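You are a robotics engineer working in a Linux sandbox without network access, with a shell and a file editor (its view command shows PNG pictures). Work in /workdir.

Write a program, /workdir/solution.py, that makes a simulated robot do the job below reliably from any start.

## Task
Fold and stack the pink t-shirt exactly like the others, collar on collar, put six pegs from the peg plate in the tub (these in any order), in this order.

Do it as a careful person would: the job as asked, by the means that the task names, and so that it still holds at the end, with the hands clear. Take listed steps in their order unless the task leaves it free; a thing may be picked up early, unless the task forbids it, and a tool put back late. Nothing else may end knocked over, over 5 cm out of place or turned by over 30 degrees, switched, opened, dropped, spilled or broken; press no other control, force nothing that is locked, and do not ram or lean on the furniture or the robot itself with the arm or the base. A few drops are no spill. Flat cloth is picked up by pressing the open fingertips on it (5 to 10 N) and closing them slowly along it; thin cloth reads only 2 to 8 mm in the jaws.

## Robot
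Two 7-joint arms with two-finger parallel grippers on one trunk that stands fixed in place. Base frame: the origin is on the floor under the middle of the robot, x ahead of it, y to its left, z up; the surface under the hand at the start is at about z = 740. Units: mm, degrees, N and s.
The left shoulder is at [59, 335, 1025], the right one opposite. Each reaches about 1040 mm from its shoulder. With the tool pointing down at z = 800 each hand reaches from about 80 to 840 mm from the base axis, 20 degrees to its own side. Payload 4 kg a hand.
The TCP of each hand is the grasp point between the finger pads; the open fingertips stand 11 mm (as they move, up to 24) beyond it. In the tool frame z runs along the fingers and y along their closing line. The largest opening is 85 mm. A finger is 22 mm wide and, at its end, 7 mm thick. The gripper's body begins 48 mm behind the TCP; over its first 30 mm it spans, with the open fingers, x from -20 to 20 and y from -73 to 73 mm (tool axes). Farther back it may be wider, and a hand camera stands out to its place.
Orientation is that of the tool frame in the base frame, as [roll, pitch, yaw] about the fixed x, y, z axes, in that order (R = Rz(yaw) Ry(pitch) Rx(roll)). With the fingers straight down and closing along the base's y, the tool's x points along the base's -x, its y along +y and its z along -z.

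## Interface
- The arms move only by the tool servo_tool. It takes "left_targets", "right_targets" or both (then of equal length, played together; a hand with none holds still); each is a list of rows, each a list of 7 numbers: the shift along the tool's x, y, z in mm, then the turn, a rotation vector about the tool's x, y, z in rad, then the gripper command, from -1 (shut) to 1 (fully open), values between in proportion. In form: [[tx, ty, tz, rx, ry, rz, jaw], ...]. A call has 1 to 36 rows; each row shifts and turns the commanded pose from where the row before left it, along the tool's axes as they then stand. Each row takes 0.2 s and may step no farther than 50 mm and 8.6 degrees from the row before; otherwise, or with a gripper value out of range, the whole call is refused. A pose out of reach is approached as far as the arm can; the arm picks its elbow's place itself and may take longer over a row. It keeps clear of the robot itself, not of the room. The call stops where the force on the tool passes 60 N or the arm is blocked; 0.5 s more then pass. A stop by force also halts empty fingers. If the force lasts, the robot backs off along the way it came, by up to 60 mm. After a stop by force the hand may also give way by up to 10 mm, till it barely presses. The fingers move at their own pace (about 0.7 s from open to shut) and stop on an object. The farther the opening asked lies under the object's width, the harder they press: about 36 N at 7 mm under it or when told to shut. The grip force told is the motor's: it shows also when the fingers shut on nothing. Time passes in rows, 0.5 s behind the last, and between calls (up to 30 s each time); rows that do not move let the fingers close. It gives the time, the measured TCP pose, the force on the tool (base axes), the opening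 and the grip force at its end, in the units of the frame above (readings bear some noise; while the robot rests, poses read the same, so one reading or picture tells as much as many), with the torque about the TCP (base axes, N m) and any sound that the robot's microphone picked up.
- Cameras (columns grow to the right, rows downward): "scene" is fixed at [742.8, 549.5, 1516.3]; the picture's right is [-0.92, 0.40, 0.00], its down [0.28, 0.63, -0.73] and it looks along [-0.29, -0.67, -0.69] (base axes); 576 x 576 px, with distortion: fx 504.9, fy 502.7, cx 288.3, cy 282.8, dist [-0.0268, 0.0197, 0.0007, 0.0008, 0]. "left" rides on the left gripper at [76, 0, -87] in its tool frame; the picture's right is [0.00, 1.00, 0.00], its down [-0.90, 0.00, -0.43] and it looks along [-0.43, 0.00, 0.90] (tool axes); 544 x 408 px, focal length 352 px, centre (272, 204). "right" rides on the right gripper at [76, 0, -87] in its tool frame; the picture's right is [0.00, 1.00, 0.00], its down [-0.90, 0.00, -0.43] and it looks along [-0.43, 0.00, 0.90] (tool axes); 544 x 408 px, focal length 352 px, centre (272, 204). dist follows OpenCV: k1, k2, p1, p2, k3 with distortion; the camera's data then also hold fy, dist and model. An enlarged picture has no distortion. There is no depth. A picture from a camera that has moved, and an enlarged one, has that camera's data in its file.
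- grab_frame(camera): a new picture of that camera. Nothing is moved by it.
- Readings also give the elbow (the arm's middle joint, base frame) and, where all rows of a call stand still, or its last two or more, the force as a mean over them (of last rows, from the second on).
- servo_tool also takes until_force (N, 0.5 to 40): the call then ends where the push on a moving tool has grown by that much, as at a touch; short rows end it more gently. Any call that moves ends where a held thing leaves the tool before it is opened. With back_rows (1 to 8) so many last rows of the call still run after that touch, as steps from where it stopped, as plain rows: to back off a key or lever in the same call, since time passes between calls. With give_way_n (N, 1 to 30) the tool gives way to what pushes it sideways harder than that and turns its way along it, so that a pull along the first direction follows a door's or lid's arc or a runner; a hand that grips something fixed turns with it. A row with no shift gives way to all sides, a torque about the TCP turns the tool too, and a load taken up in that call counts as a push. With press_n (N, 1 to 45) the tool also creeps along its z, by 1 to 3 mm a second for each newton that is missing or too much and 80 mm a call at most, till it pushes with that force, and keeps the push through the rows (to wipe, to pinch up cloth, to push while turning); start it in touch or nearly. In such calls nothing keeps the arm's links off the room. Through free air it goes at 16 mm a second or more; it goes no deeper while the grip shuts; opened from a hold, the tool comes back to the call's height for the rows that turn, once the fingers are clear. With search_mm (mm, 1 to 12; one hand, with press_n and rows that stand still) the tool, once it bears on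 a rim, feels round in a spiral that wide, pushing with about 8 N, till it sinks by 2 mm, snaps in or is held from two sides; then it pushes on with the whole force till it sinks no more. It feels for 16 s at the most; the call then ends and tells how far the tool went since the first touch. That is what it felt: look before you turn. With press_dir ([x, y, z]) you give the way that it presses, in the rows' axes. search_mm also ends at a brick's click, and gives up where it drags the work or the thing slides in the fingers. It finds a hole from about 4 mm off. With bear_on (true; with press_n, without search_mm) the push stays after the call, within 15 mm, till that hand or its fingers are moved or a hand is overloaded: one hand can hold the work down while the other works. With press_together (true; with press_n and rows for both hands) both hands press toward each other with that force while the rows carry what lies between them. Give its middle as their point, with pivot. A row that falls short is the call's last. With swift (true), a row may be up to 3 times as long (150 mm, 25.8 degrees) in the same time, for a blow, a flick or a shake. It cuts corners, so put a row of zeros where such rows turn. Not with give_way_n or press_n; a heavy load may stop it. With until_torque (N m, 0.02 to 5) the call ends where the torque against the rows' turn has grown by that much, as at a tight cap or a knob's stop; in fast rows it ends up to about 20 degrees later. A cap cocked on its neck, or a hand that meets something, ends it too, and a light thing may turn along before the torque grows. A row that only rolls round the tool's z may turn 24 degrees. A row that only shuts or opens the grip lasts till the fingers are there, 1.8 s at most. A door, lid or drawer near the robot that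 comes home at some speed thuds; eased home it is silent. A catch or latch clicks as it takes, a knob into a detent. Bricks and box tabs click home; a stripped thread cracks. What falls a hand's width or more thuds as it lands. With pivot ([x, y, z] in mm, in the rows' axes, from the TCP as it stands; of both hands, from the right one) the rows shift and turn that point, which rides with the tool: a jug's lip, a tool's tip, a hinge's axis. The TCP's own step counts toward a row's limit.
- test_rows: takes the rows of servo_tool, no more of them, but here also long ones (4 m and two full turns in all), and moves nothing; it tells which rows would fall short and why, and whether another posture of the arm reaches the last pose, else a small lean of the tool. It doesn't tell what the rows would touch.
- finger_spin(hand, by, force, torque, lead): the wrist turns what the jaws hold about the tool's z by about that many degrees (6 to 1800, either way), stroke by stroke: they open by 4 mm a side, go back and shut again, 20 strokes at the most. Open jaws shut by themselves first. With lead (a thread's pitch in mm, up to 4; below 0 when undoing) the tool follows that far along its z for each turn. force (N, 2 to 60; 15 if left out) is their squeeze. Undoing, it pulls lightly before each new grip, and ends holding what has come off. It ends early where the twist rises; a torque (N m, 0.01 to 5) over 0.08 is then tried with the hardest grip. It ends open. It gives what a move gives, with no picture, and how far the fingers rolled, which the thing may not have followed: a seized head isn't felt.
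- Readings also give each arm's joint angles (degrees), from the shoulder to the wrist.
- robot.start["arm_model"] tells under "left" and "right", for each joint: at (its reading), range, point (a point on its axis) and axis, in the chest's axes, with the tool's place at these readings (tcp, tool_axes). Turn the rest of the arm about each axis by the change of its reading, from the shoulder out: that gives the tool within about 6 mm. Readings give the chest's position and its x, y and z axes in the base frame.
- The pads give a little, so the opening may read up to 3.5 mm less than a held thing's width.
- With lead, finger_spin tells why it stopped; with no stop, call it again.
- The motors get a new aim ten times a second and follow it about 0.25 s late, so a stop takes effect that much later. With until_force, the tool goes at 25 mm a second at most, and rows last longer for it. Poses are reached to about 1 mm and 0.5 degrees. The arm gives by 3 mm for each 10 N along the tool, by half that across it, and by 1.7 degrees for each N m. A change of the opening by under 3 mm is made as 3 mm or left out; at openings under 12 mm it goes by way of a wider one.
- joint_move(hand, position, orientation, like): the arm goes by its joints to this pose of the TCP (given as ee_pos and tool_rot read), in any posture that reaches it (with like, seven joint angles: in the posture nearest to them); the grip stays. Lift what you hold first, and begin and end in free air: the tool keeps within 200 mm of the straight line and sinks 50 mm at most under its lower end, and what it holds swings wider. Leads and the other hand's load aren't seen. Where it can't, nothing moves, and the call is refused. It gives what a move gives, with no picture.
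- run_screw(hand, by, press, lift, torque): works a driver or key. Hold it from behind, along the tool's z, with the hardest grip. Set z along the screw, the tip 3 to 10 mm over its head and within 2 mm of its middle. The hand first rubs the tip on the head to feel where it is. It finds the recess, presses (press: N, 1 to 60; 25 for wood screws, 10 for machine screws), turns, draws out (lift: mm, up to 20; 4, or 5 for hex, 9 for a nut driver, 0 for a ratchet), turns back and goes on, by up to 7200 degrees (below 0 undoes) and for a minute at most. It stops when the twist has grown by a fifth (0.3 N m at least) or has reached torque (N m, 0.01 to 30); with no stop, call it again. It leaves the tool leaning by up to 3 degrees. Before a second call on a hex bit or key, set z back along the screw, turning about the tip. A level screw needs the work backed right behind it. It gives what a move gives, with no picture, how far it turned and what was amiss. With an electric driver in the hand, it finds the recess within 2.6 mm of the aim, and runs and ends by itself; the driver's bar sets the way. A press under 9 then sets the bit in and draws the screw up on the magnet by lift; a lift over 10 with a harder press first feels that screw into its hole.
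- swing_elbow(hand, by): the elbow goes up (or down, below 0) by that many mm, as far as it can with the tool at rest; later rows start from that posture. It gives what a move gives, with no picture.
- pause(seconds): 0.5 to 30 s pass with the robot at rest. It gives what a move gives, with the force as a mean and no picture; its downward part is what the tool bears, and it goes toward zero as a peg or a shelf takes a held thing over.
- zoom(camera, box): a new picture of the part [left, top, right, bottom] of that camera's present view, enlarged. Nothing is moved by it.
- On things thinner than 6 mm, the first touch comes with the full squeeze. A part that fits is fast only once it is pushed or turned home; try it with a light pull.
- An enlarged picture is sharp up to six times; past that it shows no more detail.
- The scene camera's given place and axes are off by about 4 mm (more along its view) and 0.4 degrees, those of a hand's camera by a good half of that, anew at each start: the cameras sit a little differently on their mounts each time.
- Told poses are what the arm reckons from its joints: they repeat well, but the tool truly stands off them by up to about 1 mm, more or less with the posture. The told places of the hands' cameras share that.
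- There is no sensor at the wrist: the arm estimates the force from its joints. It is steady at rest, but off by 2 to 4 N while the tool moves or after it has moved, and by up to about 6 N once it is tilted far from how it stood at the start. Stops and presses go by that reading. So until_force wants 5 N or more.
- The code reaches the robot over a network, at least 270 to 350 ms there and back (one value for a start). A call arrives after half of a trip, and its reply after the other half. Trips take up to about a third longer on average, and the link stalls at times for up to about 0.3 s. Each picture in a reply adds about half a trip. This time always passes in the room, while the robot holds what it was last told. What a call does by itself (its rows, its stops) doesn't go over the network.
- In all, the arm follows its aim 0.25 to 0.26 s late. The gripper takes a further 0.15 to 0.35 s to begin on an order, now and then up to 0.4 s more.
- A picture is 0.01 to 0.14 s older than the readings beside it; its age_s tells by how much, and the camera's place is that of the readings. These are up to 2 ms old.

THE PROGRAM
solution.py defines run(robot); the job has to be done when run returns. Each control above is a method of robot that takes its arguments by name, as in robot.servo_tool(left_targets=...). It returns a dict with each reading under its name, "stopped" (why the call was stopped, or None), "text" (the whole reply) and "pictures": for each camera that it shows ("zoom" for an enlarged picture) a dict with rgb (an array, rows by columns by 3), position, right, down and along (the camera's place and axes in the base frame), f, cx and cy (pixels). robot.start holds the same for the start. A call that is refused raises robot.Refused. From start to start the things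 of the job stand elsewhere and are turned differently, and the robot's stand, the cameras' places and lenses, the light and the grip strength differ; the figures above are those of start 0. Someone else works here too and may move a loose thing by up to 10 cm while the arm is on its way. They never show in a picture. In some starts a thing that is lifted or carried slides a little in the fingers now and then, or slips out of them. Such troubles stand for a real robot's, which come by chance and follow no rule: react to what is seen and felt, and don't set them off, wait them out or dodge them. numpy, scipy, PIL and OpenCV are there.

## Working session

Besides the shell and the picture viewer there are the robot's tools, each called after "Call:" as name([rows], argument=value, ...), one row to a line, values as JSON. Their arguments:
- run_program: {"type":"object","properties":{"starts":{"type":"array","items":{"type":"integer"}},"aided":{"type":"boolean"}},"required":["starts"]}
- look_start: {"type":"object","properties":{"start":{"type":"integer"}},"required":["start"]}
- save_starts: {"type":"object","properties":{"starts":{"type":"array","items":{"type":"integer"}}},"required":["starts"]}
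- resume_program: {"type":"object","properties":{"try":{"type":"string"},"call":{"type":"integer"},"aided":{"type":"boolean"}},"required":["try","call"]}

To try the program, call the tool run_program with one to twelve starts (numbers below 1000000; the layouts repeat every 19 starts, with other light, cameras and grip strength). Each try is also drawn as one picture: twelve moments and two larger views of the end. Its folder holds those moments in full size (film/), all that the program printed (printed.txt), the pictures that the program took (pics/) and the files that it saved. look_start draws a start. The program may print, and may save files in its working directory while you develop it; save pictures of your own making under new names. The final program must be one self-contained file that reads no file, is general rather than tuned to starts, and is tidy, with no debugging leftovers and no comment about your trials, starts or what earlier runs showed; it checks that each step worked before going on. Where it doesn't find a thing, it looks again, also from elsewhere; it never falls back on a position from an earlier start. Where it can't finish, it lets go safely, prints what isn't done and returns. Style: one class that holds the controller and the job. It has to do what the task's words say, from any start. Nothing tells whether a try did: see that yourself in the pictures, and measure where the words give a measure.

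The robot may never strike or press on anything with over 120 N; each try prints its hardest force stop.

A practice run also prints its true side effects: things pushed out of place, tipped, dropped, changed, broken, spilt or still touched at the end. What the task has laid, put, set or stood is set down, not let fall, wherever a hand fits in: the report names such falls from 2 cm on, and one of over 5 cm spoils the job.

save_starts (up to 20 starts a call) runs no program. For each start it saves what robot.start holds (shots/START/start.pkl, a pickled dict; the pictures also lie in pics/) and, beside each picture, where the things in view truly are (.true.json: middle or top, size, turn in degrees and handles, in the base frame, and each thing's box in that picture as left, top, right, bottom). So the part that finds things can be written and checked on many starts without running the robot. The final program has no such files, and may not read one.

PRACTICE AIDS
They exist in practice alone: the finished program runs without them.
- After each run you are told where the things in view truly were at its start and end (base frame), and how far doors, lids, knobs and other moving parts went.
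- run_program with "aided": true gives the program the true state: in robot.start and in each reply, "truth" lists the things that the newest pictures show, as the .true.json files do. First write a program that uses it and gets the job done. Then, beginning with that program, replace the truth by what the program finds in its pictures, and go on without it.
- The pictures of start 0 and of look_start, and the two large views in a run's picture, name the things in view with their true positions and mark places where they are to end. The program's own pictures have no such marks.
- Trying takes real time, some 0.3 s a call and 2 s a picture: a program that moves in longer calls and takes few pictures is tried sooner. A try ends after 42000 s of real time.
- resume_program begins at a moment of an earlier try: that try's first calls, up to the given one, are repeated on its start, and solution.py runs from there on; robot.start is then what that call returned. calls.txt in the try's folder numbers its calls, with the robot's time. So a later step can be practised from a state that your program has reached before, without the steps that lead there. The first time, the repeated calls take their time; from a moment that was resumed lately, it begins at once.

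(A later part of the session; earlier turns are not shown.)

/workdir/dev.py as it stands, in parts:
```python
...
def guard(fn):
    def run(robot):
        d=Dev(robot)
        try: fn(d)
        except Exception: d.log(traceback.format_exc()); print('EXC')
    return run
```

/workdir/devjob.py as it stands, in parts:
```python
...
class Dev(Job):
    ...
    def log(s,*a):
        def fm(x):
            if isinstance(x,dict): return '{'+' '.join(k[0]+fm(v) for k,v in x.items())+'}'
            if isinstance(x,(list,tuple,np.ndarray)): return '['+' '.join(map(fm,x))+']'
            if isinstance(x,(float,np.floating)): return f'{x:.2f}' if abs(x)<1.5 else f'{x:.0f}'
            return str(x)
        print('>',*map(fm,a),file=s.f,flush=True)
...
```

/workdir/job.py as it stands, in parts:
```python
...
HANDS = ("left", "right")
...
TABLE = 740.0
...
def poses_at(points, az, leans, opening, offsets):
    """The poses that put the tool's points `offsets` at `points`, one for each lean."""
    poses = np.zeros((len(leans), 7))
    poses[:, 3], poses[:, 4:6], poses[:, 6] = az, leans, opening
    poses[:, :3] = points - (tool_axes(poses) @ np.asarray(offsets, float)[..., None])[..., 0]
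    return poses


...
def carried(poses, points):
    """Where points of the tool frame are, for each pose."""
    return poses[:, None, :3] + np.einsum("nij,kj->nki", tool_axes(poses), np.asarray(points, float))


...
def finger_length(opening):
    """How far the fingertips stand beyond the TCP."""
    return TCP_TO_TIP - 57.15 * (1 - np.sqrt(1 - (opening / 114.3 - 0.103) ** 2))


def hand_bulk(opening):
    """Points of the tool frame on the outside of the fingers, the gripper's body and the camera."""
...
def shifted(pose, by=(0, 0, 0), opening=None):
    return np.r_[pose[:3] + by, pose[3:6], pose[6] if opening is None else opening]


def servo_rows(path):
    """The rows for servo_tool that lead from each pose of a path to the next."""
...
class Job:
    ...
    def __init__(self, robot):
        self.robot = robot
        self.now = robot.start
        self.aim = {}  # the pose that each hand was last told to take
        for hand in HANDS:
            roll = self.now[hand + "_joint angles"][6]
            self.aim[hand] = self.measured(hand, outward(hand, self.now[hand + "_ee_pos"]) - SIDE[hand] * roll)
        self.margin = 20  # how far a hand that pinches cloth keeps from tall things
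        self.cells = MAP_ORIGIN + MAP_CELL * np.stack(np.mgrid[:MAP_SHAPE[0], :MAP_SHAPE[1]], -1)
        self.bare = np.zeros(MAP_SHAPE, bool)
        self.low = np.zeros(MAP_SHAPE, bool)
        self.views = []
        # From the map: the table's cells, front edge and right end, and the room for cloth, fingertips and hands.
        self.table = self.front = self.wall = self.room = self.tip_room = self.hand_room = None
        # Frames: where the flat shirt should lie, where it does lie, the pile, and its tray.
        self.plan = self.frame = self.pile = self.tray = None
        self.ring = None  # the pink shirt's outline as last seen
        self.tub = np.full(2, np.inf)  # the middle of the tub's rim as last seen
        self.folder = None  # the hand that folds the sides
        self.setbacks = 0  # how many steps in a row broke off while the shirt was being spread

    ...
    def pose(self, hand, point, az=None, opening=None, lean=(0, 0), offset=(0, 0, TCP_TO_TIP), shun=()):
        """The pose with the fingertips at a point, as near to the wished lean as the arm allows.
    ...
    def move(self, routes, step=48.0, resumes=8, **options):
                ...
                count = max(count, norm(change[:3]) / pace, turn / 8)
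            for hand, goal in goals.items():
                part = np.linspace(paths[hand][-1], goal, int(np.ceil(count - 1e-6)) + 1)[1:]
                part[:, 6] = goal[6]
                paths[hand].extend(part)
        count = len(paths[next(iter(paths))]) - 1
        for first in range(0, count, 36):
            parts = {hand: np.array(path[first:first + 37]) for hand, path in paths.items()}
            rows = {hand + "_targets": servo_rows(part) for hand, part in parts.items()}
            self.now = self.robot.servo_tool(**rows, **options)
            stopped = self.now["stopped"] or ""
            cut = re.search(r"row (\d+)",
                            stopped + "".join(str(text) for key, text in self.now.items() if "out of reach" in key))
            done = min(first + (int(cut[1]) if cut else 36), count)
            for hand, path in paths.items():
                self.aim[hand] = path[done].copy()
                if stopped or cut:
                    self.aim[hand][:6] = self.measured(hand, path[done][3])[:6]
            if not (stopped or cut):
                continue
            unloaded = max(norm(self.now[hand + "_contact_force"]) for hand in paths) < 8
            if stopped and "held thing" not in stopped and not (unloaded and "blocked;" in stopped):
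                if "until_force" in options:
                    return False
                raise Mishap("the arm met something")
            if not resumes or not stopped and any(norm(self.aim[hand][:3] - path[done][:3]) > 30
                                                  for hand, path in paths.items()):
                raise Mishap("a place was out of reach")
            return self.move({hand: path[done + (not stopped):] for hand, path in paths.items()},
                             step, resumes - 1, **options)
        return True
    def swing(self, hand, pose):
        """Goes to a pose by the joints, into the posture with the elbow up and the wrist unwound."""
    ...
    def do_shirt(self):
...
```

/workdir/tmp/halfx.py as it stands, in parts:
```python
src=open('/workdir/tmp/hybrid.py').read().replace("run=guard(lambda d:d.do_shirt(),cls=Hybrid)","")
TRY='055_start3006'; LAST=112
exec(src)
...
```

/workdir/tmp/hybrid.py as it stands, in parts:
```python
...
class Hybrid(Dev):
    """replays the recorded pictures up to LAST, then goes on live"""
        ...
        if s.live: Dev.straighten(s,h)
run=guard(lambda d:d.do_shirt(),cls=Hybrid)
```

View /workdir/runs/056_start3006/pics/120_scene.png

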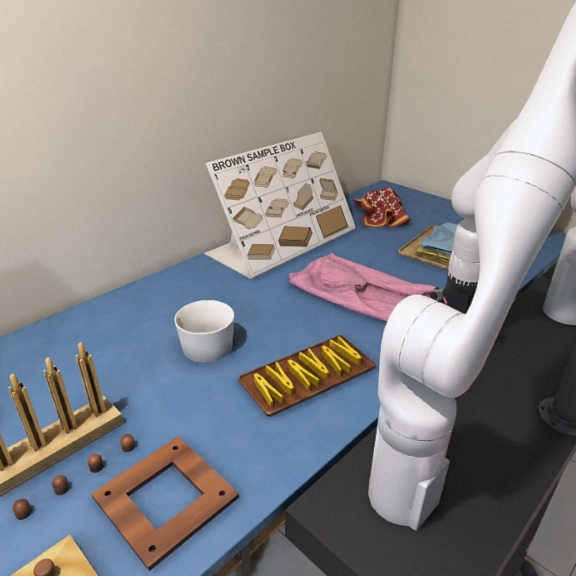

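View /workdir/tmp/tubs.png

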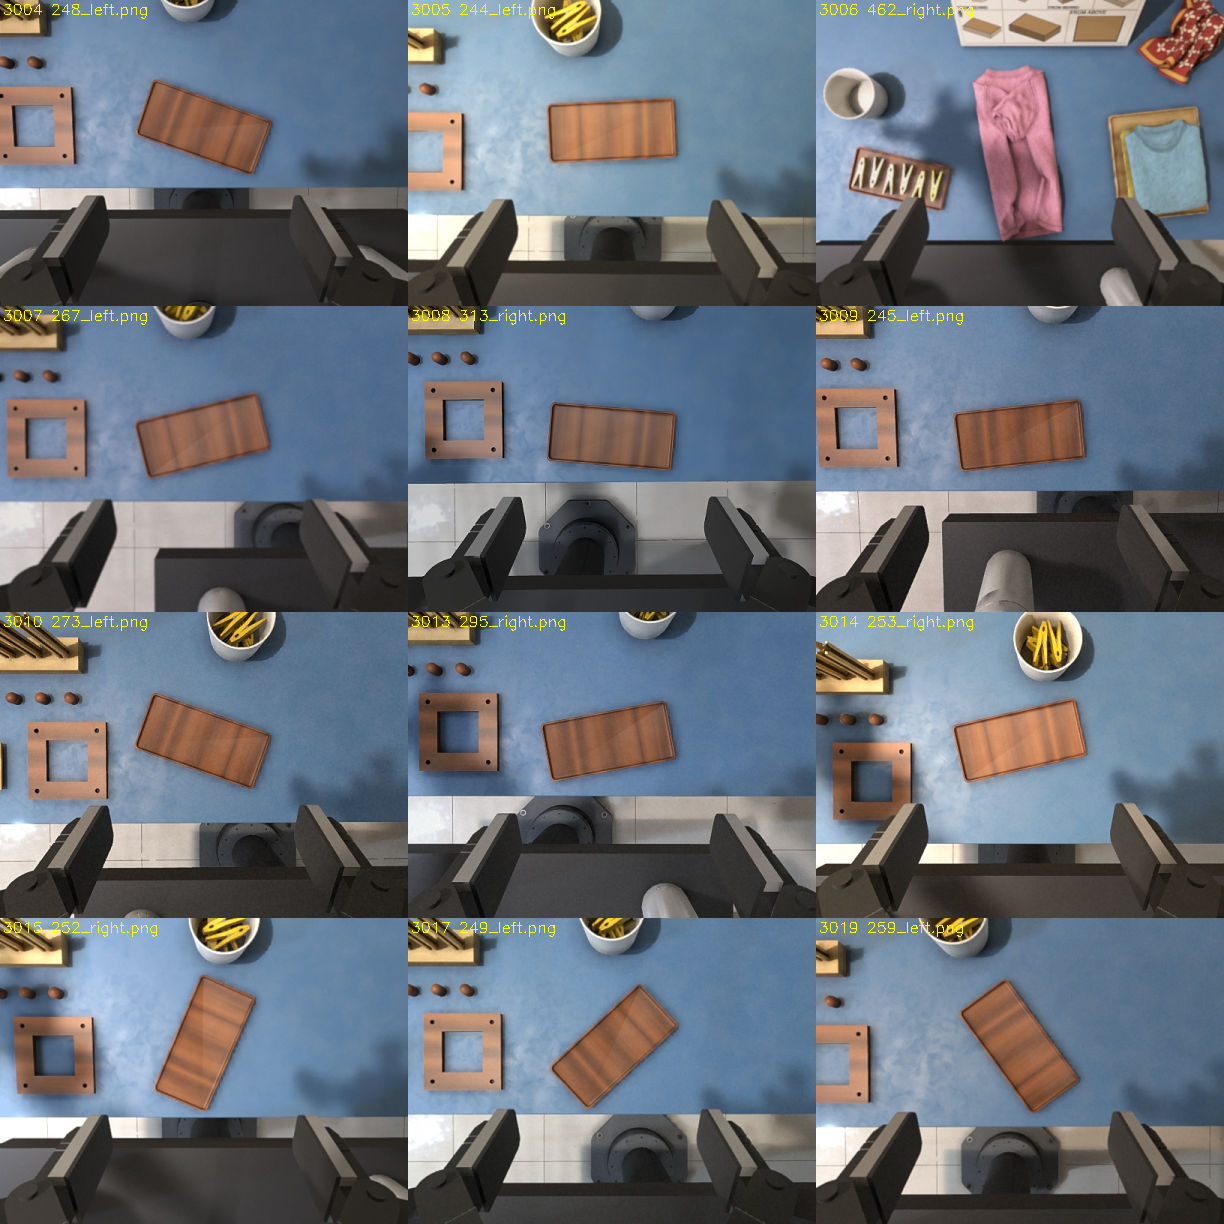

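```bash
cd /workdir; cat > tmp/probe.py <<'E'
src=open('/workdir/tmp/hybrid.py').read().replace("run=guard(lambda d:d.do_shirt(),cls=Hybrid)","")
TRY='055_start3006'; LAST=112
exec(src)
import job
class X(Hybrid):
    def test(s,hand,poses):
        r=s.raw.test_rows(**{hand+'_targets':servo_rows([s.aim[hand]]+poses)})
        return r['text']
    def fold_in_half(s):
        s.log('front',s.front,'plan',s.plan,'frame',s.frame)
        for hand,y,az,lean in (('left',-70,-82,(1.2,-8)),('left',-70,-90,(0,-30)),('left',60,-90,(0,0)),('right',-194,108,(-17,51)),('right',-60,90,(0,0))):
            for opening in (40,):
                for x in (165,175,185,195,205,215):
                    p=poses_at(np.array([x,y,TABLE-3.]),az,np.array([lean]),opening,[(0,0,finger_length(opening))])[0]
                    t=s.test(hand,[shifted(p,(0,0,170)),shifted(p,(0,0,60)),shifted(p,(0,0,25)),p])
                    print(hand,y,az,lean,opening,x,p[:3].round(),t.replace('\n',' ')[:420],file=s.f,flush=True)
        raise SystemExit
def go(d):
    try: d.do_shirt()
    except SystemExit: pass
run=guard(go,cls=X)
E
cp tmp/probe.py solution.py
```

```text
(no output)
```

Call:
resume_program(try="055_start3006", call=83)

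```text
start 3006: the program ran to its end; ended at 260 s after 30 calls; force stops 0; side effects: none; picture: runs/057_start3006/film.png
truly, at the start (base frame, mm): pink t-shirt middle [737.0, 227.0, 772.0], its own corners (two of the hem, then the upper outer ends) [[816.0, 216.0, 741.0], [743.0, 222.0, 741.0], [708.0, 333.0, 741.0], [776.0, 140.0, 741.0]], the middle of its top edge [659.0, 265.0, 745.0], 21% lying open; peg middle [352.0, 322.0, 752.0], turned 167.0 degrees; tub top [537.0, 312.0, 744.0], turned -1.0 degrees; peg middle [335.0, 248.0, 752.0], turned 171.0 degrees; peg middle [318.0, 174.0, 752.0], turned 164.0 degrees; peg middle [334.0, 209.0, 752.0], turned -13.0 degrees; peg middle [351.0, 283.0, 752.0], turned -15.0 degrees; peg middle [317.0, 135.0, 752.0], turned -10.0 degrees; grooved post middle [500.0, 565.0, 829.0], turned -90.0 degrees; grooved post middle [500.0, 615.0, 829.0], turned -90.0 degrees; grooved post middle [500.0, 665.0, 829.0], turned -90.0 degrees; corner knob middle [420.0, 560.0, 752.0], turned -90.0 degrees; corner knob middle [420.0, 615.0, 752.0], turned -90.0 degrees; corner knob middle [420.0, 670.0, 752.0], turned -90.0 degrees; top frame middle [300.0, 570.0, 745.0], turned -90.0 degrees; tub middle [537.0, 312.0, 778.0], turned -1.0 degrees
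truly, at the end (base frame, mm): pink t-shirt middle [416.0, -87.0, 749.0], its own corners (two of the hem, then the upper outer ends) [[243.0, -123.0, 751.0], [220.0, -106.0, 759.0], [532.0, -79.0, 750.0], [521.0, -19.0, 766.0]], the middle of its top edge [613.0, -55.0, 742.0], 50% lying open; peg middle [352.0, 322.0, 752.0], turned 167.0 degrees; tub top [537.0, 312.0, 744.0], turned -1.0 degrees; peg middle [335.0, 248.0, 752.0], turned 171.0 degrees; peg middle [318.0, 174.0, 752.0], turned 164.0 degrees; peg middle [334.0, 209.0, 752.0], turned -13.0 degrees; peg middle [351.0, 283.0, 752.0], turned -15.0 degrees; peg middle [317.0, 135.0, 752.0], turned -10.0 degrees; grooved post middle [500.0, 565.0, 829.0], turned -90.0 degrees; grooved post middle [500.0, 615.0, 829.0], turned -90.0 degrees; tub middle [537.0, 312.0, 778.0], turned -1.0 degrees; grooved post middle [500.0, 665.0, 829.0], turned -90.0 degrees; corner knob middle [420.0, 560.0, 752.0], turned -90.0 degrees; corner knob middle [420.0, 615.0, 752.0], turned -90.0 degrees
```

```bash
cd /workdir; cp tmp/final_v8.py solution.py; sed -n '/LIVE/,$p' runs/057_start3006/log.txt | cut -c1-330; python3 tmp/tub6.py 055 3004 3005 3007 3008 3009 3010 3013 3014 3015 3017 3019; cat tmp/tub6.py
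```

```text
> LIVE {l[-0.28 -0.04 -0.76 0.00 0.00 -0.00 -0.20] r[-0.54 -0.34 0.28 -0.18 0.20 0.02 -0.20]}
> track [-0.13 0.78 0.00]
> edges [96 94 93 92 87]
> front 172 plan [644 -52 188] frame [621 -55 188]
left -70 -82 (1.2, -8) 40 165 [165. -67. 759.] every row is in reach
left -70 -82 (1.2, -8) 40 175 [175. -67. 759.] every row is in reach
left -70 -82 (1.2, -8) 40 185 [185. -67. 759.] every row is in reach
left -70 -82 (1.2, -8) 40 195 [195. -67. 759.] every row is in reach
left -70 -82 (1.2, -8) 40 205 [205. -67. 759.] every row is in reach
left -70 -82 (1.2, -8) 40 215 [215. -67. 759.] every row is in reach
left -70 -90 (0, -30) 40 165 [165. -59. 756.] every row is in reach
left -70 -90 (0, -30) 40 175 [175. -59. 756.] every row is in reach
left -70 -90 (0, -30) 40 185 [185. -59. 756.] every row is in reach
left -70 -90 (0, -30) 40 195 [195. -59. 756.] every row is in reach
left -70 -90 (0, -30) 40 205 [205. -59. 756.] every row is in reach
left -70 -90 (0, -30) 40 215 [215. -59. 756.] every row is in reach
left 60 -90 (0, 0) 40 165 [165.  60. 759.] every row is in reach
left 60 -90 (0, 0) 40 175 [175.  60. 759.] every row is in reach
left 60 -90 (0, 0) 40 185 [185.  60. 759.] every row is in reach
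left 60 -90 (0, 0) 40 195 [195.  60. 759.] every row is in reach
left 60 -90 (0, 0) 40 205 [205.  60. 759.] every row is in reach
left 60 -90 (0, 0) 40 215 [215.  60. 759.] every row is in reach
right -194 108 (-17, 51) 40 165 [ 171. -211.  750.] right hand would fall short: row 1, 2, 3, 4 (row 1: the arm would meet the robot's body; short by 70.0 mm and 18.0 degrees; no clear posture reaches the last pose from here; it does with the tool turned by [-5.0, 17.0, 24.0] degrees about the base axes)
right -194 108 (-17, 51) 40 175 [ 181. -211.  750.] right hand would fall short: row 2, 3, 4 (row 2: joint 3, 4 at its end (1 is at the shoulder); short by 107.0 mm and 0.0 degrees; no clear posture reaches the last pose from here; it does with the tool turned by [-5.0, 17.0, 24.0] degrees about the base axes)
right -194 108 (-17, 51) 40 185 [ 191. -211.  750.] right hand would fall short: row 2, 4 (row 2: joint 4, 7 at its end (1 is at the shoulder); short by 61.0 mm and 0.0 degrees; no clear posture reaches the last pose from here; it does with the tool turned by [-5.0, 17.0, 24.0] degrees about the base axes)
right -194 108 (-17, 51) 40 195 [ 201. -211.  750.] right hand would fall short: row 4 (row 4: the arm would meet the robot's body; short by 9.0 mm and 0.0 degrees; no clear posture reaches the last pose from here; it does with the tool turned by [-5.0, 17.0, 24.0] degrees about the base axes)
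right -194 108 (-17, 51) 40 205 [ 211. -211.  750.] right hand would fall short: row 4 (row 4: the arm would meet the robot's body; short by 6.0 mm and 0.0 degrees; no clear posture reaches the last pose from here; it does with the tool turned by [-3.0, 8.0, 12.0] degrees about the base axes)
right -194 108 (-17, 51) 40 215 [ 221. -211.  750.] every row is in reach
right -60 90 (0, 0) 40 165 [165. -60. 759.] every row is in reach
right -60 90 (0, 0) 40 175 [175. -60. 759.] every row is in reach
right -60 90 (0, 0) 40 185 [185. -60. 759.] every row is in reach
right -60 90 (0, 0) 40 195 [195. -60. 759.] every row is in reach
right -60 90 (0, 0) 40 205 [205. -60. 759.] every row is in reach
right -60 90 (0, 0) 40 215 [215. -60. 759.] every row is in reach
import sys,glob,cv2,numpy as np
rows=[]
for s in sys.argv[2:]:
    fs=[f for f in sorted(glob.glob(f'runs/{sys.argv[1]}_start{s}/pics/*.png')) if 'scene' not in f][-14:]
    ims=[]
    for f in fs:
        im=cv2.resize(cv2.imread(f),(272,204),interpolation=cv2.INTER_AREA); cv2.putText(im,s+' '+f.split('/')[-1],(2,14),0,.45,(0,255,255),1); ims.append(im)
    rows+= [np.hstack(ims[:7]),np.hstack(ims[7:])]
cv2.imwrite('tmp/tubs.png',np.vstack(rows))
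```

```bash
cd /workdir; cat > tmp/probe.py <<'E'
src=open('/workdir/tmp/hybrid.py').read().replace("run=guard(lambda d:d.do_shirt(),cls=Hybrid)","")
TRY='055_start3006'; LAST=112
exec(src)
import job
class X(Hybrid):
    def test(s,tag):
        for hs in (['left'],['right'],HANDS):
            r=s.raw.test_rows(**{h+'_targets':servo_rows([s.aim[h]]+[shifted(s.low[h],(0,0,-z)) for z in (8,16,25,30)]) for h in hs})
            print(tag,hs,r['text'].replace('\n',' '),file=s.f,flush=True)
        for h in HANDS: s.log(h,s.now[h+'_joint angles'],s.now[h+'_elbow'])
    def move(s,routes,step=48.,resumes=8,**o):
        r=Hybrid.move(s,routes,step,resumes,**o)
        if s.live and o.get('until_force')==20:
            s.low={h:s.aim[h].copy() for h in HANDS}
            s.test('as is')
            Hybrid.move(s,{'right':shifted(s.low['right'],(20,-60,30))}); 
            keep=s.low['right']; s.low['right']=s.aim['right'].copy(); s.test('right away'); s.low['right']=keep
            Hybrid.move(s,{'left':shifted(s.low['left'],(0,0,63))})
            s.swing('left',s.aim['left'].copy())
            Hybrid.move(s,s.low); s.test('left swung')
            raise SystemExit
        return r
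def go(d):
    try: d.do_shirt()
    except SystemExit: pass
run=guard(go,cls=X)
E
cp tmp/probe.py solution.py
```

```text
(no output)
```

Call:
resume_program(try="055_start3006", call=83)

```text
start 3006: the program ran to its end; ended at 296 s after 26 calls; force stops 0; side effects: none; picture: runs/058_start3006/film.png
truly, at the start (base frame, mm): pink t-shirt middle [737.0, 227.0, 772.0], its own corners (two of the hem, then the upper outer ends) [[816.0, 216.0, 741.0], [743.0, 222.0, 741.0], [708.0, 333.0, 741.0], [776.0, 140.0, 741.0]], the middle of its top edge [659.0, 265.0, 745.0], 21% lying open; peg middle [352.0, 322.0, 752.0], turned 167.0 degrees; tub top [537.0, 312.0, 744.0], turned -1.0 degrees; peg middle [335.0, 248.0, 752.0], turned 171.0 degrees; peg middle [318.0, 174.0, 752.0], turned 164.0 degrees; peg middle [334.0, 209.0, 752.0], turned -13.0 degrees; peg middle [351.0, 283.0, 752.0], turned -15.0 degrees; peg middle [317.0, 135.0, 752.0], turned -10.0 degrees; grooved post middle [500.0, 565.0, 829.0], turned -90.0 degrees; grooved post middle [500.0, 615.0, 829.0], turned -90.0 degrees; grooved post middle [500.0, 665.0, 829.0], turned -90.0 degrees; corner knob middle [420.0, 560.0, 752.0], turned -90.0 degrees; corner knob middle [420.0, 615.0, 752.0], turned -90.0 degrees; corner knob middle [420.0, 670.0, 752.0], turned -90.0 degrees; top frame middle [300.0, 570.0, 745.0], turned -90.0 degrees; tub middle [537.0, 312.0, 778.0], turned -1.0 degrees
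truly, at the end (base frame, mm): pink t-shirt middle [416.0, -87.0, 749.0], its own corners (two of the hem, then the upper outer ends) [[243.0, -123.0, 751.0], [220.0, -106.0, 759.0], [532.0, -79.0, 750.0], [521.0, -19.0, 766.0]], the middle of its top edge [613.0, -55.0, 742.0], 50% lying open; peg middle [352.0, 322.0, 752.0], turned 167.0 degrees; tub top [537.0, 312.0, 744.0], turned -1.0 degrees; peg middle [335.0, 248.0, 752.0], turned 171.0 degrees; peg middle [318.0, 174.0, 752.0], turned 164.0 degrees; peg middle [334.0, 209.0, 752.0], turned -13.0 degrees; peg middle [351.0, 283.0, 752.0], turned -15.0 degrees; peg middle [317.0, 135.0, 752.0], turned -10.0 degrees; folded yellow t-shirt middle [378.0, -424.0, 754.0], turned -85.0 degrees; clothes tray middle [371.0, -429.0, 746.0], turned -84.0 degrees; folded blue t-shirt middle [366.0, -434.0, 775.0], turned -83.0 degrees; peg plate middle [335.0, 228.0, 745.0], turned -13.0 degrees
```

```bash
cd /workdir; cp tmp/final_v8.py solution.py; sed -n '/LIVE/,$p' runs/058_start3006/log.txt | cut -c1-430; python3 tmp/tub6.py 055 3004 3008 3015
```

```text
> LIVE {l[-0.28 -0.04 -0.76 0.00 0.00 -0.00 -0.20] r[-0.54 -0.34 0.28 -0.18 0.20 0.02 -0.20]}
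> track [-0.13 0.78 0.00]
> edges [96 94 93 92 87]
> touch {l[-82 1.18 -8] r[108 -17 51]} 46
  1   11 t254.7 se fold.fold_in_h.pinch_end.pinch |l 188 -70 848 F 0 0 0 o40.4 J -76 -128 -46 57 |r 213 -194 845 F 0 -1 -2 o40.0 J 107 102 44 66 
  2   18 t258.2 se fold.fold_in_h.pinch_end.pinch |l 188 -70 785 F 0 2 0 o40.4 J -87 -144 -52 62 |r 213 -194 782 F 0 -1 0 o40.0 J 109 116 58 67 
as is ['left'] left hand would fall short: row 3, 4 (row 3: the arm would meet the robot's body; short by 8.0 mm and 0.0 degrees; no clear posture reaches the last pose from here; it does with the tool turned by [-4.0, 29.0, -4.0] degrees about the base axes)
as is ['right'] every row is in reach
as is ('left', 'right') left hand would fall short: row 3, 4 (row 3: the arm would meet the robot's body; short by 8.0 mm and 0.0 degrees; no clear posture reaches the last pose from here; it does with the tool turned by [-4.0, 29.0, -4.0] degrees about the base axes)
> left [-87 -39 -144 118 -52 31 62] [28 64 1350]
> right [109 -87 116 143 58 35 67] [212 -722 1053]
  3   34 t260.8 se fold.fold_in_h.pinch_end.pinch |r 228 -234 802 F 1 -1 -1 o40.0 J 102 108 47 76 stopped in row 2 (right hand): the arm was blocked (upper arm on something outside); the commanded p
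RELEASE  "/workdir/job.py", line 1019, in pinch_end
    self.pinch(grips, slack=10, **options)
    ~~~~~~~~~~^^^^^^^^^^^^^^^^^^^^^^^^^^^^
  File "/workdir/job.py", line 741, in pinch
    if not self.move({hand: shifted(pose, above) for hand, pose in touch.items()}, until_force=20):
           ~~~~~~~~~^^^^^^^^^^^^^^^^^^^^^^^^^^^^^^^^^^^^^^^^^^^^^^^^^^^^^^^^^^^^^^^^^^^^^^^^^^^^^^
  File "solution.py", line 16, in move
    Hybrid.move(s,{'right':shifted(s.low['right'],(20,-60,30))});
    ~~~~~~~~~~~^^^^^^^^^^^^^^^^^^^^^^^^^^^^^^^^^^^^^^^^^^^^^^^^^
  File "<string>", line 20, in move
  File "/workdir/job.py", line 525, in move
    raise Mishap("the arm met something")
job.Mishap: the arm met something

  4   35 t263.2 se fold.release.let_go  |l 188 -70 850 F 0 2 -1 o30.4 J -80 -134 -42 53 |r 227 -234 866 F 0 -1 0 o30.0 J 100 95 36 74 
  5   36 t264.6 se see_shirt.alone      |l 188 -70 920 F 0 2 -1 o30.4 J -74 -127 -31 43 |r 228 -234 920 F -1 0 0 o30.0 J 98 85 26 72 
  6   40 t270.1 se see_shirt.alone      |l 433 421 1154 F 0 1 -2 o84.8 J -90 -114 36 -21 |r 368 -78 1308 F -1 -1 1 o85.2 J 69 16 19 -47 
  7   43 t275.6 jo see_shirt.alone.straighte.swing |l 432 422 1153 F 1 0 -1 o84.8 J -38 -17 -9 23 
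  8 PIC p00_see_shirt 
> fit [-16 -45 7] 71 54 15 hem 143 11
> untangle [[1 0.20] [1 0.20]] [152 20]
> touch {l[-129 -19 -23] r[26 -14 -7]} 30
  9   49 t282.4 se lay_anew.untangle.spread.pinch |l 188 -62 849 F 1 0 0 o39.6 J 18 -45 -8 82 |r 212 -187 849 F -2 -1 2 o40.4 J 57 24 -14 3 
 10   51 t285.8 se lay_anew.untangle.spread.pinch |l 188 -62 786 F 0 1 1 o39.6 J 22 -41 -5 83 |r 212 -187 786 F 0 -1 1 o40.4 J 53 19 -22 12 
as is ['left'] left hand would fall short: row 4 (row 4: the arm would meet the robot's body; short by 5.0 mm and 0.0 degrees; no clear posture reaches the last pose from here; it does with the tool turned by [17.0, 20.0, -15.0] degrees about the base axes)
as is ['right'] every row is in reach
as is ('left', 'right') left hand would fall short: row 4 (row 4: the arm would meet the robot's body; short by 5.0 mm and 0.0 degrees; no clear posture reaches the last pose from here; it does with the tool turned by [17.0, 20.0, -15.0] degrees about the base axes)
> left [22 47 -41 123 -5 12 83] [346 223 1314]
> right [53 31 19 136 -22 33 12] [196 -159 1385]
 11   52 t288.1 se lay_anew.untangle.spread.pinch |r 232 -247 816 F 0 -1 0 o40.8 J 45 25 -14 18 
right away ['left'] left hand would fall short: row 4 (row 4: the arm would meet the robot's body; short by 5.0 mm and 0.0 degrees; no clear posture reaches the last pose from here; it does with the tool turned by [17.0, 20.0, -15.0] degrees about the base axes)
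right away ['right'] every row is in reach
right away ('left', 'right') left hand would fall short: row 4 (row 4: the arm would meet the robot's body; short by 5.0 mm and 0.0 degrees; no clear posture reaches the last pose from here; it does with the tool turned by [17.0, 20.0, -15.0] degrees about the base axes)
> left [22 47 -41 123 -5 12 83] [346 223 1315]
> right [45 25 25 137 -14 37 18] [190 -209 1406]
 12   54 t290.4 se lay_anew.untangle.spread.pinch |l 188 -62 849 F 0 0 0 o39.6 J 18 -46 -7 81 
 13   56 t293.6 jo lay_anew.untangle.spread.pinch.swing |l 189 -63 849 F 0 3 0 o39.6 J 41 -13 -48 120 
 14   57 t295.0 se lay_anew.untangle.spread.pinch |l 189 -62 786 F 0 1 -1 o39.6 J 36 -20 -56 132 |r 212 -186 786 F 0 -2 0 o40.8 J 52 18 -22 11 
left swung ['left'] left hand would fall short: row 4 (row 4: the arm would meet the robot's body; short by 4.0 mm and 0.0 degrees; no clear posture reaches the last pose from here; it does with the tool turned by [16.0, 20.0, -15.0] degrees about the base axes)
left swung ['right'] every row is in reach
left swung ('left', 'right') left hand would fall short: row 4 (row 4: the arm would meet the robot's body; short by 4.0 mm and 0.0 degrees; no clear posture reaches the last pose from here; it does with the tool turned by [16.0, 20.0, -15.0] degrees about the base axes)
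> left [36 41 -20 124 -56 20 132] [285 175 1345]
> right [52 31 18 136 -22 32 11] [197 -160 1384]
```

View /workdir/tmp/tubs.png

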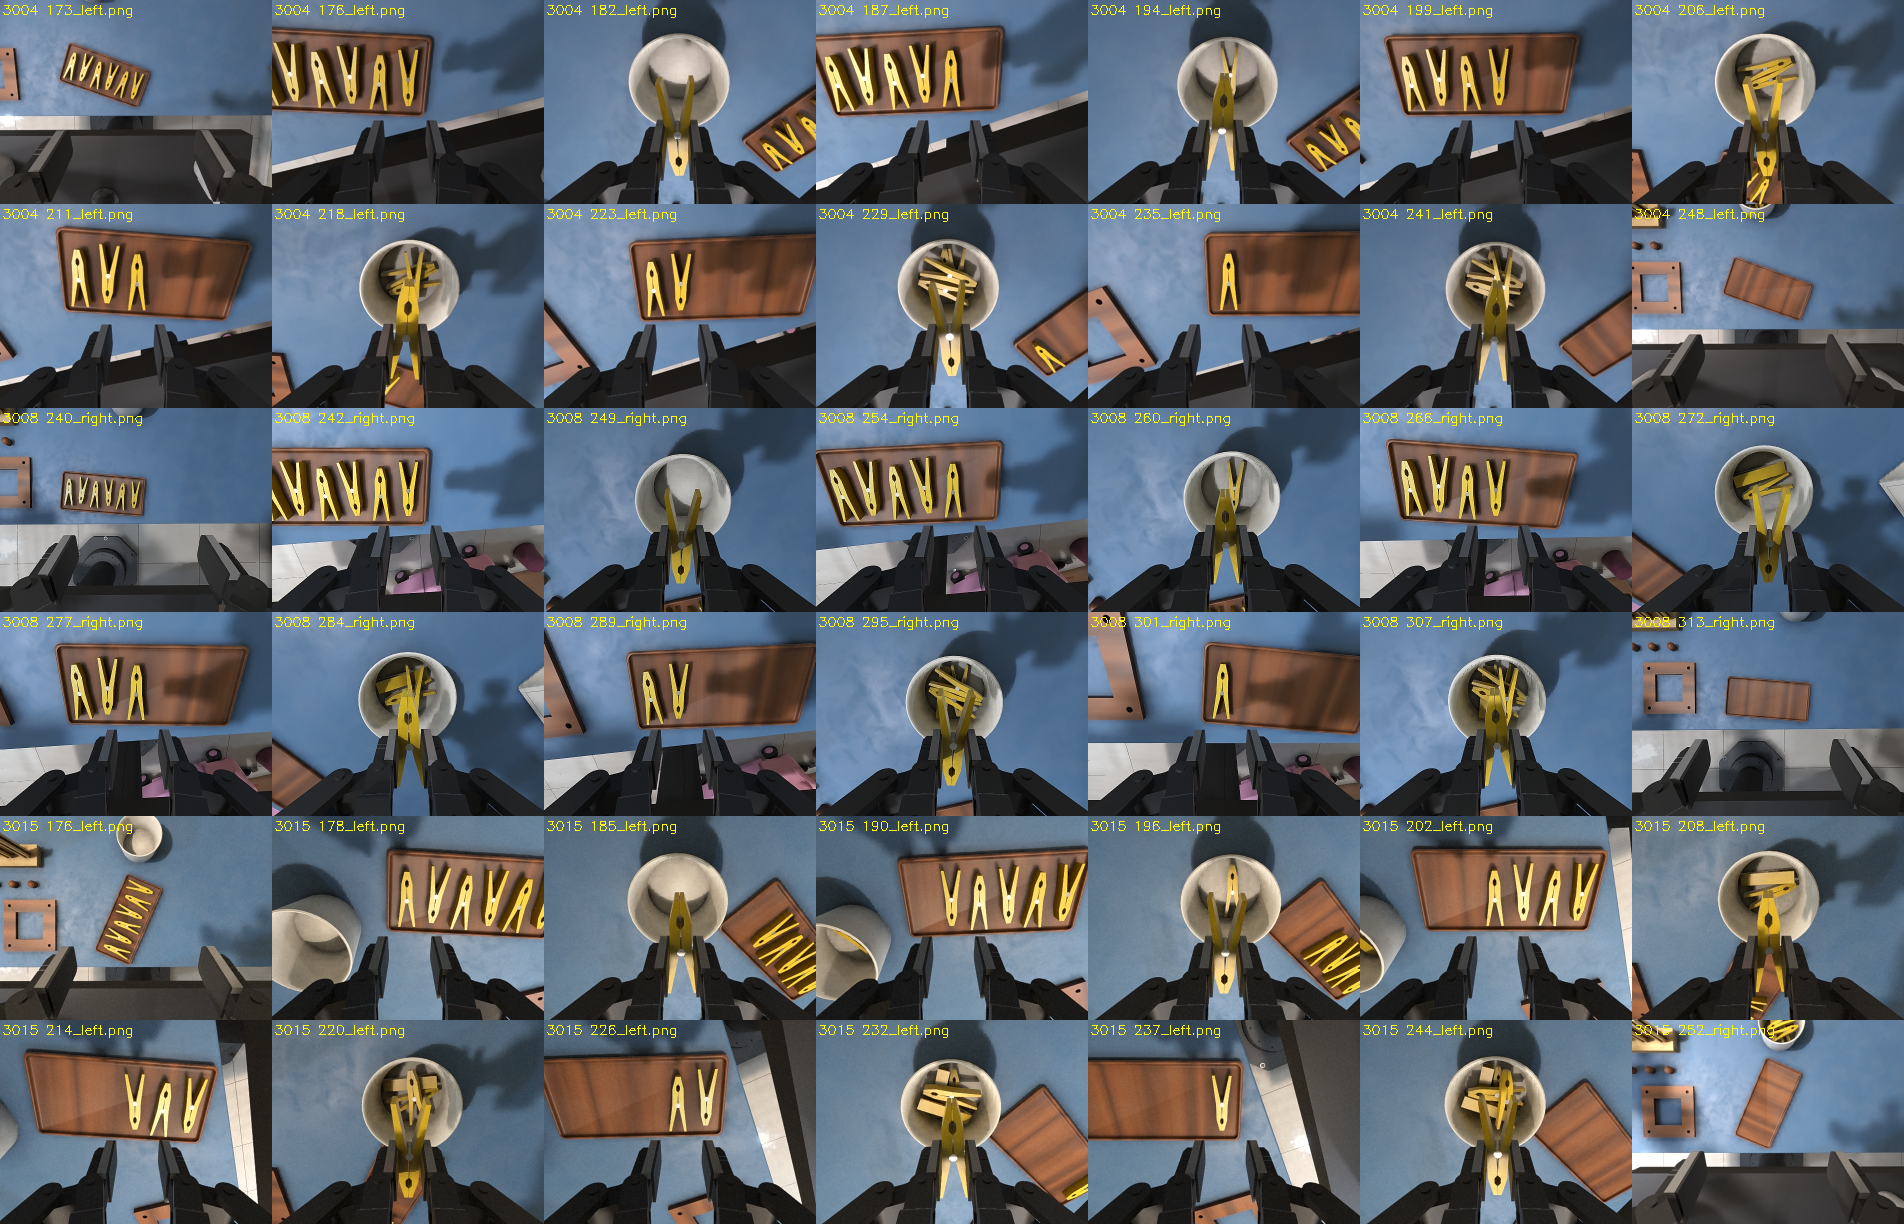

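```bash
cd /workdir; cat > tmp/probe.py <<'E'
src=open('/workdir/tmp/hybrid.py').read().replace("run=guard(lambda d:d.do_shirt(),cls=Hybrid)","")
TRY='055_start3006'; LAST=112
exec(src)
import job
class X(Hybrid):
    def test(s,hand,poses):
        r=s.raw.test_rows(**{hand+'_targets':servo_rows([s.aim[hand]]+poses)})
        return r['text']
    def fold_in_half(s):
        s.log('wall',s.wall)
        for opening in (40,0):
          s.move({'left':s.pose('left',(300,60,900),-60,opening)}); s.move({'left':[s.aim['left']]*5})
          for y,az,lean in ((60,-90,(0,0)),(-70,-82,(1.2,-8)),(60,0,(0,0)),(-70,-90,(0,-30))):
                for x in range(150,216,5):
                    p=poses_at(np.array([x,y,TABLE-3.]),az,np.array([lean]),opening,[(0,0,finger_length(opening))])[0]
                    t=s.test('left',[shifted(p,(0,0,100)),shifted(p,(0,0,25)),p])
                    b=carried(p[None],hand_bulk(opening))[0]
                    print(y,az,lean,opening,x,'low bulk x %.0f'%b[b[:,2]<TABLE+10,0].min(),t.replace('\n',' ')[:110],file=s.f,flush=True)
        raise SystemExit
def go(d):
    try: d.do_shirt()
    except SystemExit: pass
run=guard(go,cls=X)
E
cp tmp/probe.py solution.py
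```

```text
(no output)
```

Call:
resume_program(try="055_start3006", call=83)

```text
start 3006: the program ran to its end; ended at 300 s after 116 calls; force stops 0; side effects: none; picture: runs/059_start3006/film.png
truly, at the start (base frame, mm): pink t-shirt middle [737.0, 227.0, 772.0], its own corners (two of the hem, then the upper outer ends) [[816.0, 216.0, 741.0], [743.0, 222.0, 741.0], [708.0, 333.0, 741.0], [776.0, 140.0, 741.0]], the middle of its top edge [659.0, 265.0, 745.0], 21% lying open; peg middle [352.0, 322.0, 752.0], turned 167.0 degrees; tub top [537.0, 312.0, 744.0], turned -1.0 degrees; peg middle [335.0, 248.0, 752.0], turned 171.0 degrees; peg middle [318.0, 174.0, 752.0], turned 164.0 degrees; peg middle [334.0, 209.0, 752.0], turned -13.0 degrees; peg middle [351.0, 283.0, 752.0], turned -15.0 degrees; peg middle [317.0, 135.0, 752.0], turned -10.0 degrees; grooved post middle [500.0, 565.0, 829.0], turned -90.0 degrees; grooved post middle [500.0, 615.0, 829.0], turned -90.0 degrees; grooved post middle [500.0, 665.0, 829.0], turned -90.0 degrees; corner knob middle [420.0, 560.0, 752.0], turned -90.0 degrees; corner knob middle [420.0, 615.0, 752.0], turned -90.0 degrees; corner knob middle [420.0, 670.0, 752.0], turned -90.0 degrees; top frame middle [300.0, 570.0, 745.0], turned -90.0 degrees; tub middle [537.0, 312.0, 778.0], turned -1.0 degrees
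truly, at the end (base frame, mm): pink t-shirt middle [416.0, -87.0, 749.0], its own corners (two of the hem, then the upper outer ends) [[243.0, -123.0, 751.0], [220.0, -106.0, 759.0], [532.0, -79.0, 750.0], [521.0, -19.0, 766.0]], the middle of its top edge [613.0, -55.0, 742.0], 50% lying open; peg middle [352.0, 322.0, 752.0], turned 167.0 degrees; tub top [537.0, 312.0, 744.0], turned -1.0 degrees; peg middle [335.0, 248.0, 752.0], turned 171.0 degrees; peg middle [318.0, 174.0, 752.0], turned 164.0 degrees; peg middle [334.0, 209.0, 752.0], turned -13.0 degrees; peg middle [351.0, 283.0, 752.0], turned -15.0 degrees; peg middle [317.0, 135.0, 752.0], turned -10.0 degrees; peg plate middle [335.0, 228.0, 745.0], turned -13.0 degrees; tub middle [537.0, 312.0, 778.0], turned -1.0 degrees
```

```bash
cd /workdir; cp tmp/final_v8.py solution.py; sed -n '/LIVE/,$p' runs/059_start3006/log.txt | sed 's/left hand would fall short: //; s/the arm would meet the robot.s //; s/and 0.0 deg.*//' | cut -c1-130
```

```text
> LIVE {l[-0.28 -0.04 -0.76 0.00 0.00 -0.00 -0.20] r[-0.54 -0.34 0.28 -0.18 0.20 0.02 -0.20]}
> track [-0.13 0.78 0.00]
> edges [96 94 93 92 87]
> wall -772
  1    8 t252.3 se fold                 |l 301 61 924 F 0 2 0 o40.4 J 6 -58 28 -17 
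  2   10 t255.0 se fold                 |l 300 60 924 F 0 2 0 o40.4 J 6 -58 28 -17 
60 -90 (0, 0) 40 150 low bulk x 122 row 3 (row 3: body; short by 7.0 mm 
60 -90 (0, 0) 40 155 low bulk x 127 row 3 (row 3: body; short by 7.0 mm 
60 -90 (0, 0) 40 160 low bulk x 132 row 3 (row 3: body; short by 7.0 mm 
60 -90 (0, 0) 40 165 low bulk x 137 row 3 (row 3: body; short by 7.0 mm 
60 -90 (0, 0) 40 170 low bulk x 142 row 3 (row 3: body; short by 7.0 mm 
60 -90 (0, 0) 40 175 low bulk x 147 row 3 (row 3: body; short by 7.0 mm 
60 -90 (0, 0) 40 180 low bulk x 152 row 3 (row 3: body; short by 7.0 mm 
60 -90 (0, 0) 40 185 low bulk x 157 row 3 (row 3: body; short by 7.0 mm 
60 -90 (0, 0) 40 190 low bulk x 162 row 3 (row 3: body; short by 5.0 mm 
60 -90 (0, 0) 40 195 low bulk x 167 every row is in reach
60 -90 (0, 0) 40 200 low bulk x 172 every row is in reach
60 -90 (0, 0) 40 205 low bulk x 177 every row is in reach
60 -90 (0, 0) 40 210 low bulk x 182 every row is in reach
60 -90 (0, 0) 40 215 low bulk x 187 every row is in reach
-70 -82 (1.2, -8) 40 150 low bulk x 121 row 3 (row 3: body; short by 9.0 mm 
-70 -82 (1.2, -8) 40 155 low bulk x 126 row 3 (row 3: body; short by 9.0 mm 
-70 -82 (1.2, -8) 40 160 low bulk x 131 row 3 (row 3: body; short by 9.0 mm 
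-70 -82 (1.2, -8) 40 165 low bulk x 136 row 3 (row 3: body; short by 9.0 mm 
-70 -82 (1.2, -8) 40 170 low bulk x 141 row 3 (row 3: body; short by 9.0 mm 
-70 -82 (1.2, -8) 40 175 low bulk x 146 row 3 (row 3: body; short by 9.0 mm 
-70 -82 (1.2, -8) 40 180 low bulk x 151 row 3 (row 3: body; short by 9.0 mm 
-70 -82 (1.2, -8) 40 185 low bulk x 156 row 3 (row 3: body; short by 9.0 mm 
-70 -82 (1.2, -8) 40 190 low bulk x 161 row 3 (row 3: body; short by 8.0 mm 
-70 -82 (1.2, -8) 40 195 low bulk x 166 every row is in reach
-70 -82 (1.2, -8) 40 200 low bulk x 171 every row is in reach
-70 -82 (1.2, -8) 40 205 low bulk x 176 every row is in reach
-70 -82 (1.2, -8) 40 210 low bulk x 181 every row is in reach
-70 -82 (1.2, -8) 40 215 low bulk x 186 every row is in reach
60 0 (0, 0) 40 150 low bulk x 139 row 3 (row 3: body; short by 7.0 mm 
60 0 (0, 0) 40 155 low bulk x 144 row 3 (row 3: body; short by 7.0 mm 
60 0 (0, 0) 40 160 low bulk x 149 row 3 (row 3: body; short by 7.0 mm 
60 0 (0, 0) 40 165 low bulk x 154 row 3 (row 3: body; short by 7.0 mm 
60 0 (0, 0) 40 170 low bulk x 159 row 3 (row 3: body; short by 7.0 mm 
60 0 (0, 0) 40 175 low bulk x 164 row 3 (row 3: body; short by 6.0 mm 
60 0 (0, 0) 40 180 low bulk x 169 every row is in reach
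60 0 (0, 0) 40 185 low bulk x 174 every row is in reach
60 0 (0, 0) 40 190 low bulk x 179 every row is in reach
60 0 (0, 0) 40 195 low bulk x 184 every row is in reach
60 0 (0, 0) 40 200 low bulk x 189 every row is in reach
60 0 (0, 0) 40 205 low bulk x 194 every row is in reach
60 0 (0, 0) 40 210 low bulk x 199 every row is in reach
60 0 (0, 0) 40 215 low bulk x 204 every row is in reach
-70 -90 (0, -30) 40 150 low bulk x 122 row 3 (row 3: body; short by 13.0 mm 
-70 -90 (0, -30) 40 155 low bulk x 127 row 3 (row 3: body; short by 13.0 mm 
-70 -90 (0, -30) 40 160 low bulk x 132 row 3 (row 3: body; short by 13.0 mm 
-70 -90 (0, -30) 40 165 low bulk x 137 row 3 (row 3: body; short by 13.0 mm 
-70 -90 (0, -30) 40 170 low bulk x 142 row 3 (row 3: body; short by 13.0 mm 
-70 -90 (0, -30) 40 175 low bulk x 147 row 3 (row 3: body; short by 13.0 mm 
-70 -90 (0, -30) 40 180 low bulk x 152 row 3 (row 3: body; short by 13.0 mm 
-70 -90 (0, -30) 40 185 low bulk x 157 row 3 (row 3: body; short by 14.0 mm 
-70 -90 (0, -30) 40 190 low bulk x 162 row 3 (row 3: body; short by 11.0 mm 
-70 -90 (0, -30) 40 195 low bulk x 167 row 3 (row 3: body; short by 4.0 mm 
-70 -90 (0, -30) 40 200 low bulk x 172 every row is in reach
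-70 -90 (0, -30) 40 205 low bulk x 177 every row is in reach
-70 -90 (0, -30) 40 210 low bulk x 182 every row is in reach
-70 -90 (0, -30) 40 215 low bulk x 187 every row is in reach
  3   31 t277.9 se fold                 |l 300 60 924 F 0 2 0 o0.0 J 6 -58 28 -17 
  4   33 t279.7 se fold                 |l 300 60 924 F 0 2 0 o0.0 J 6 -58 28 -17 
60 -90 (0, 0) 0 150 low bulk x 142 row 3 (row 3: body; short by 7.0 mm 
60 -90 (0, 0) 0 155 low bulk x 147 row 3 (row 3: body; short by 7.0 mm 
60 -90 (0, 0) 0 160 low bulk x 152 row 3 (row 3: body; short by 7.0 mm 
60 -90 (0, 0) 0 165 low bulk x 157 row 3 (row 3: body; short by 7.0 mm 
60 -90 (0, 0) 0 170 low bulk x 162 row 3 (row 3: body; short by 4.0 mm 
60 -90 (0, 0) 0 175 low bulk x 167 every row is in reach
60 -90 (0, 0) 0 180 low bulk x 172 every row is in reach
60 -90 (0, 0) 0 185 low bulk x 177 every row is in reach
60 -90 (0, 0) 0 190 low bulk x 182 every row is in reach
60 -90 (0, 0) 0 195 low bulk x 187 every row is in reach
60 -90 (0, 0) 0 200 low bulk x 192 every row is in reach
60 -90 (0, 0) 0 205 low bulk x 197 every row is in reach
60 -90 (0, 0) 0 210 low bulk x 202 every row is in reach
60 -90 (0, 0) 0 215 low bulk x 207 every row is in reach
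-70 -82 (1.2, -8) 0 150 low bulk x 141 row 3 (row 3: body; short by 9.0 mm 
-70 -82 (1.2, -8) 0 155 low bulk x 146 row 3 (row 3: body; short by 9.0 mm 
-70 -82 (1.2, -8) 0 160 low bulk x 151 row 3 (row 3: body; short by 9.0 mm 
-70 -82 (1.2, -8) 0 165 low bulk x 156 row 3 (row 3: body; short by 9.0 mm 
-70 -82 (1.2, -8) 0 170 low bulk x 161 row 3 (row 3: body; short by 7.0 mm 
-70 -82 (1.2, -8) 0 175 low bulk x 166 every row is in reach
-70 -82 (1.2, -8) 0 180 low bulk x 171 every row is in reach
-70 -82 (1.2, -8) 0 185 low bulk x 176 every row is in reach
-70 -82 (1.2, -8) 0 190 low bulk x 181 every row is in reach
-70 -82 (1.2, -8) 0 195 low bulk x 186 every row is in reach
-70 -82 (1.2, -8) 0 200 low bulk x 191 every row is in reach
-70 -82 (1.2, -8) 0 205 low bulk x 196 every row is in reach
-70 -82 (1.2, -8) 0 210 low bulk x 201 every row is in reach
-70 -82 (1.2, -8) 0 215 low bulk x 206 every row is in reach
60 0 (0, 0) 0 150 low bulk x 139 row 3 (row 3: body; short by 7.0 mm 
60 0 (0, 0) 0 155 low bulk x 144 row 3 (row 3: body; short by 7.0 mm 
60 0 (0, 0) 0 160 low bulk x 149 row 3 (row 3: body; short by 7.0 mm 
60 0 (0, 0) 0 165 low bulk x 154 row 3 (row 3: body; short by 7.0 mm 
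60 0 (0, 0) 0 170 low bulk x 159 row 3 (row 3: body; short by 7.0 mm 
60 0 (0, 0) 0 175 low bulk x 164 row 3 (row 3: body; short by 5.0 mm 
60 0 (0, 0) 0 180 low bulk x 169 every row is in reach
60 0 (0, 0) 0 185 low bulk x 174 every row is in reach
60 0 (0, 0) 0 190 low bulk x 179 every row is in reach
60 0 (0, 0) 0 195 low bulk x 184 every row is in reach
60 0 (0, 0) 0 200 low bulk x 189 every row is in reach
60 0 (0, 0) 0 205 low bulk x 194 every row is in reach
60 0 (0, 0) 0 210 low bulk x 199 every row is in reach
60 0 (0, 0) 0 215 low bulk x 204 every row is in reach
-70 -90 (0, -30) 0 150 low bulk x 142 row 3 (row 3: body; short by 13.0 mm 
-70 -90 (0, -30) 0 155 low bulk x 147 row 3 (row 3: body; short by 13.0 mm 
-70 -90 (0, -30) 0 160 low bulk x 152 row 3 (row 3: body; short by 13.0 mm 
-70 -90 (0, -30) 0 165 low bulk x 157 row 3 (row 3: body; short by 13.0 mm 
-70 -90 (0, -30) 0 170 low bulk x 162 row 3 (row 3: body; short by 9.0 mm 
-70 -90 (0, -30) 0 175 low bulk x 167 row 3 (row 3: body; short by 3.0 mm 
-70 -90 (0, -30) 0 180 low bulk x 172 every row is in reach
-70 -90 (0, -30) 0 185 low bulk x 177 every row is in reach
-70 -90 (0, -30) 0 190 low bulk x 182 every row is in reach
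-70 -90 (0, -30) 0 195 low bulk x 187 every row is in reach
-70 -90 (0, -30) 0 200 low bulk x 192 every row is in reach
-70 -90 (0, -30) 0 205 low bulk x 197 every row is in reach
-70 -90 (0, -30) 0 210 low bulk x 202 every row is in reach
-70 -90 (0, -30) 0 215 low bulk x 207 every row is in reach
```

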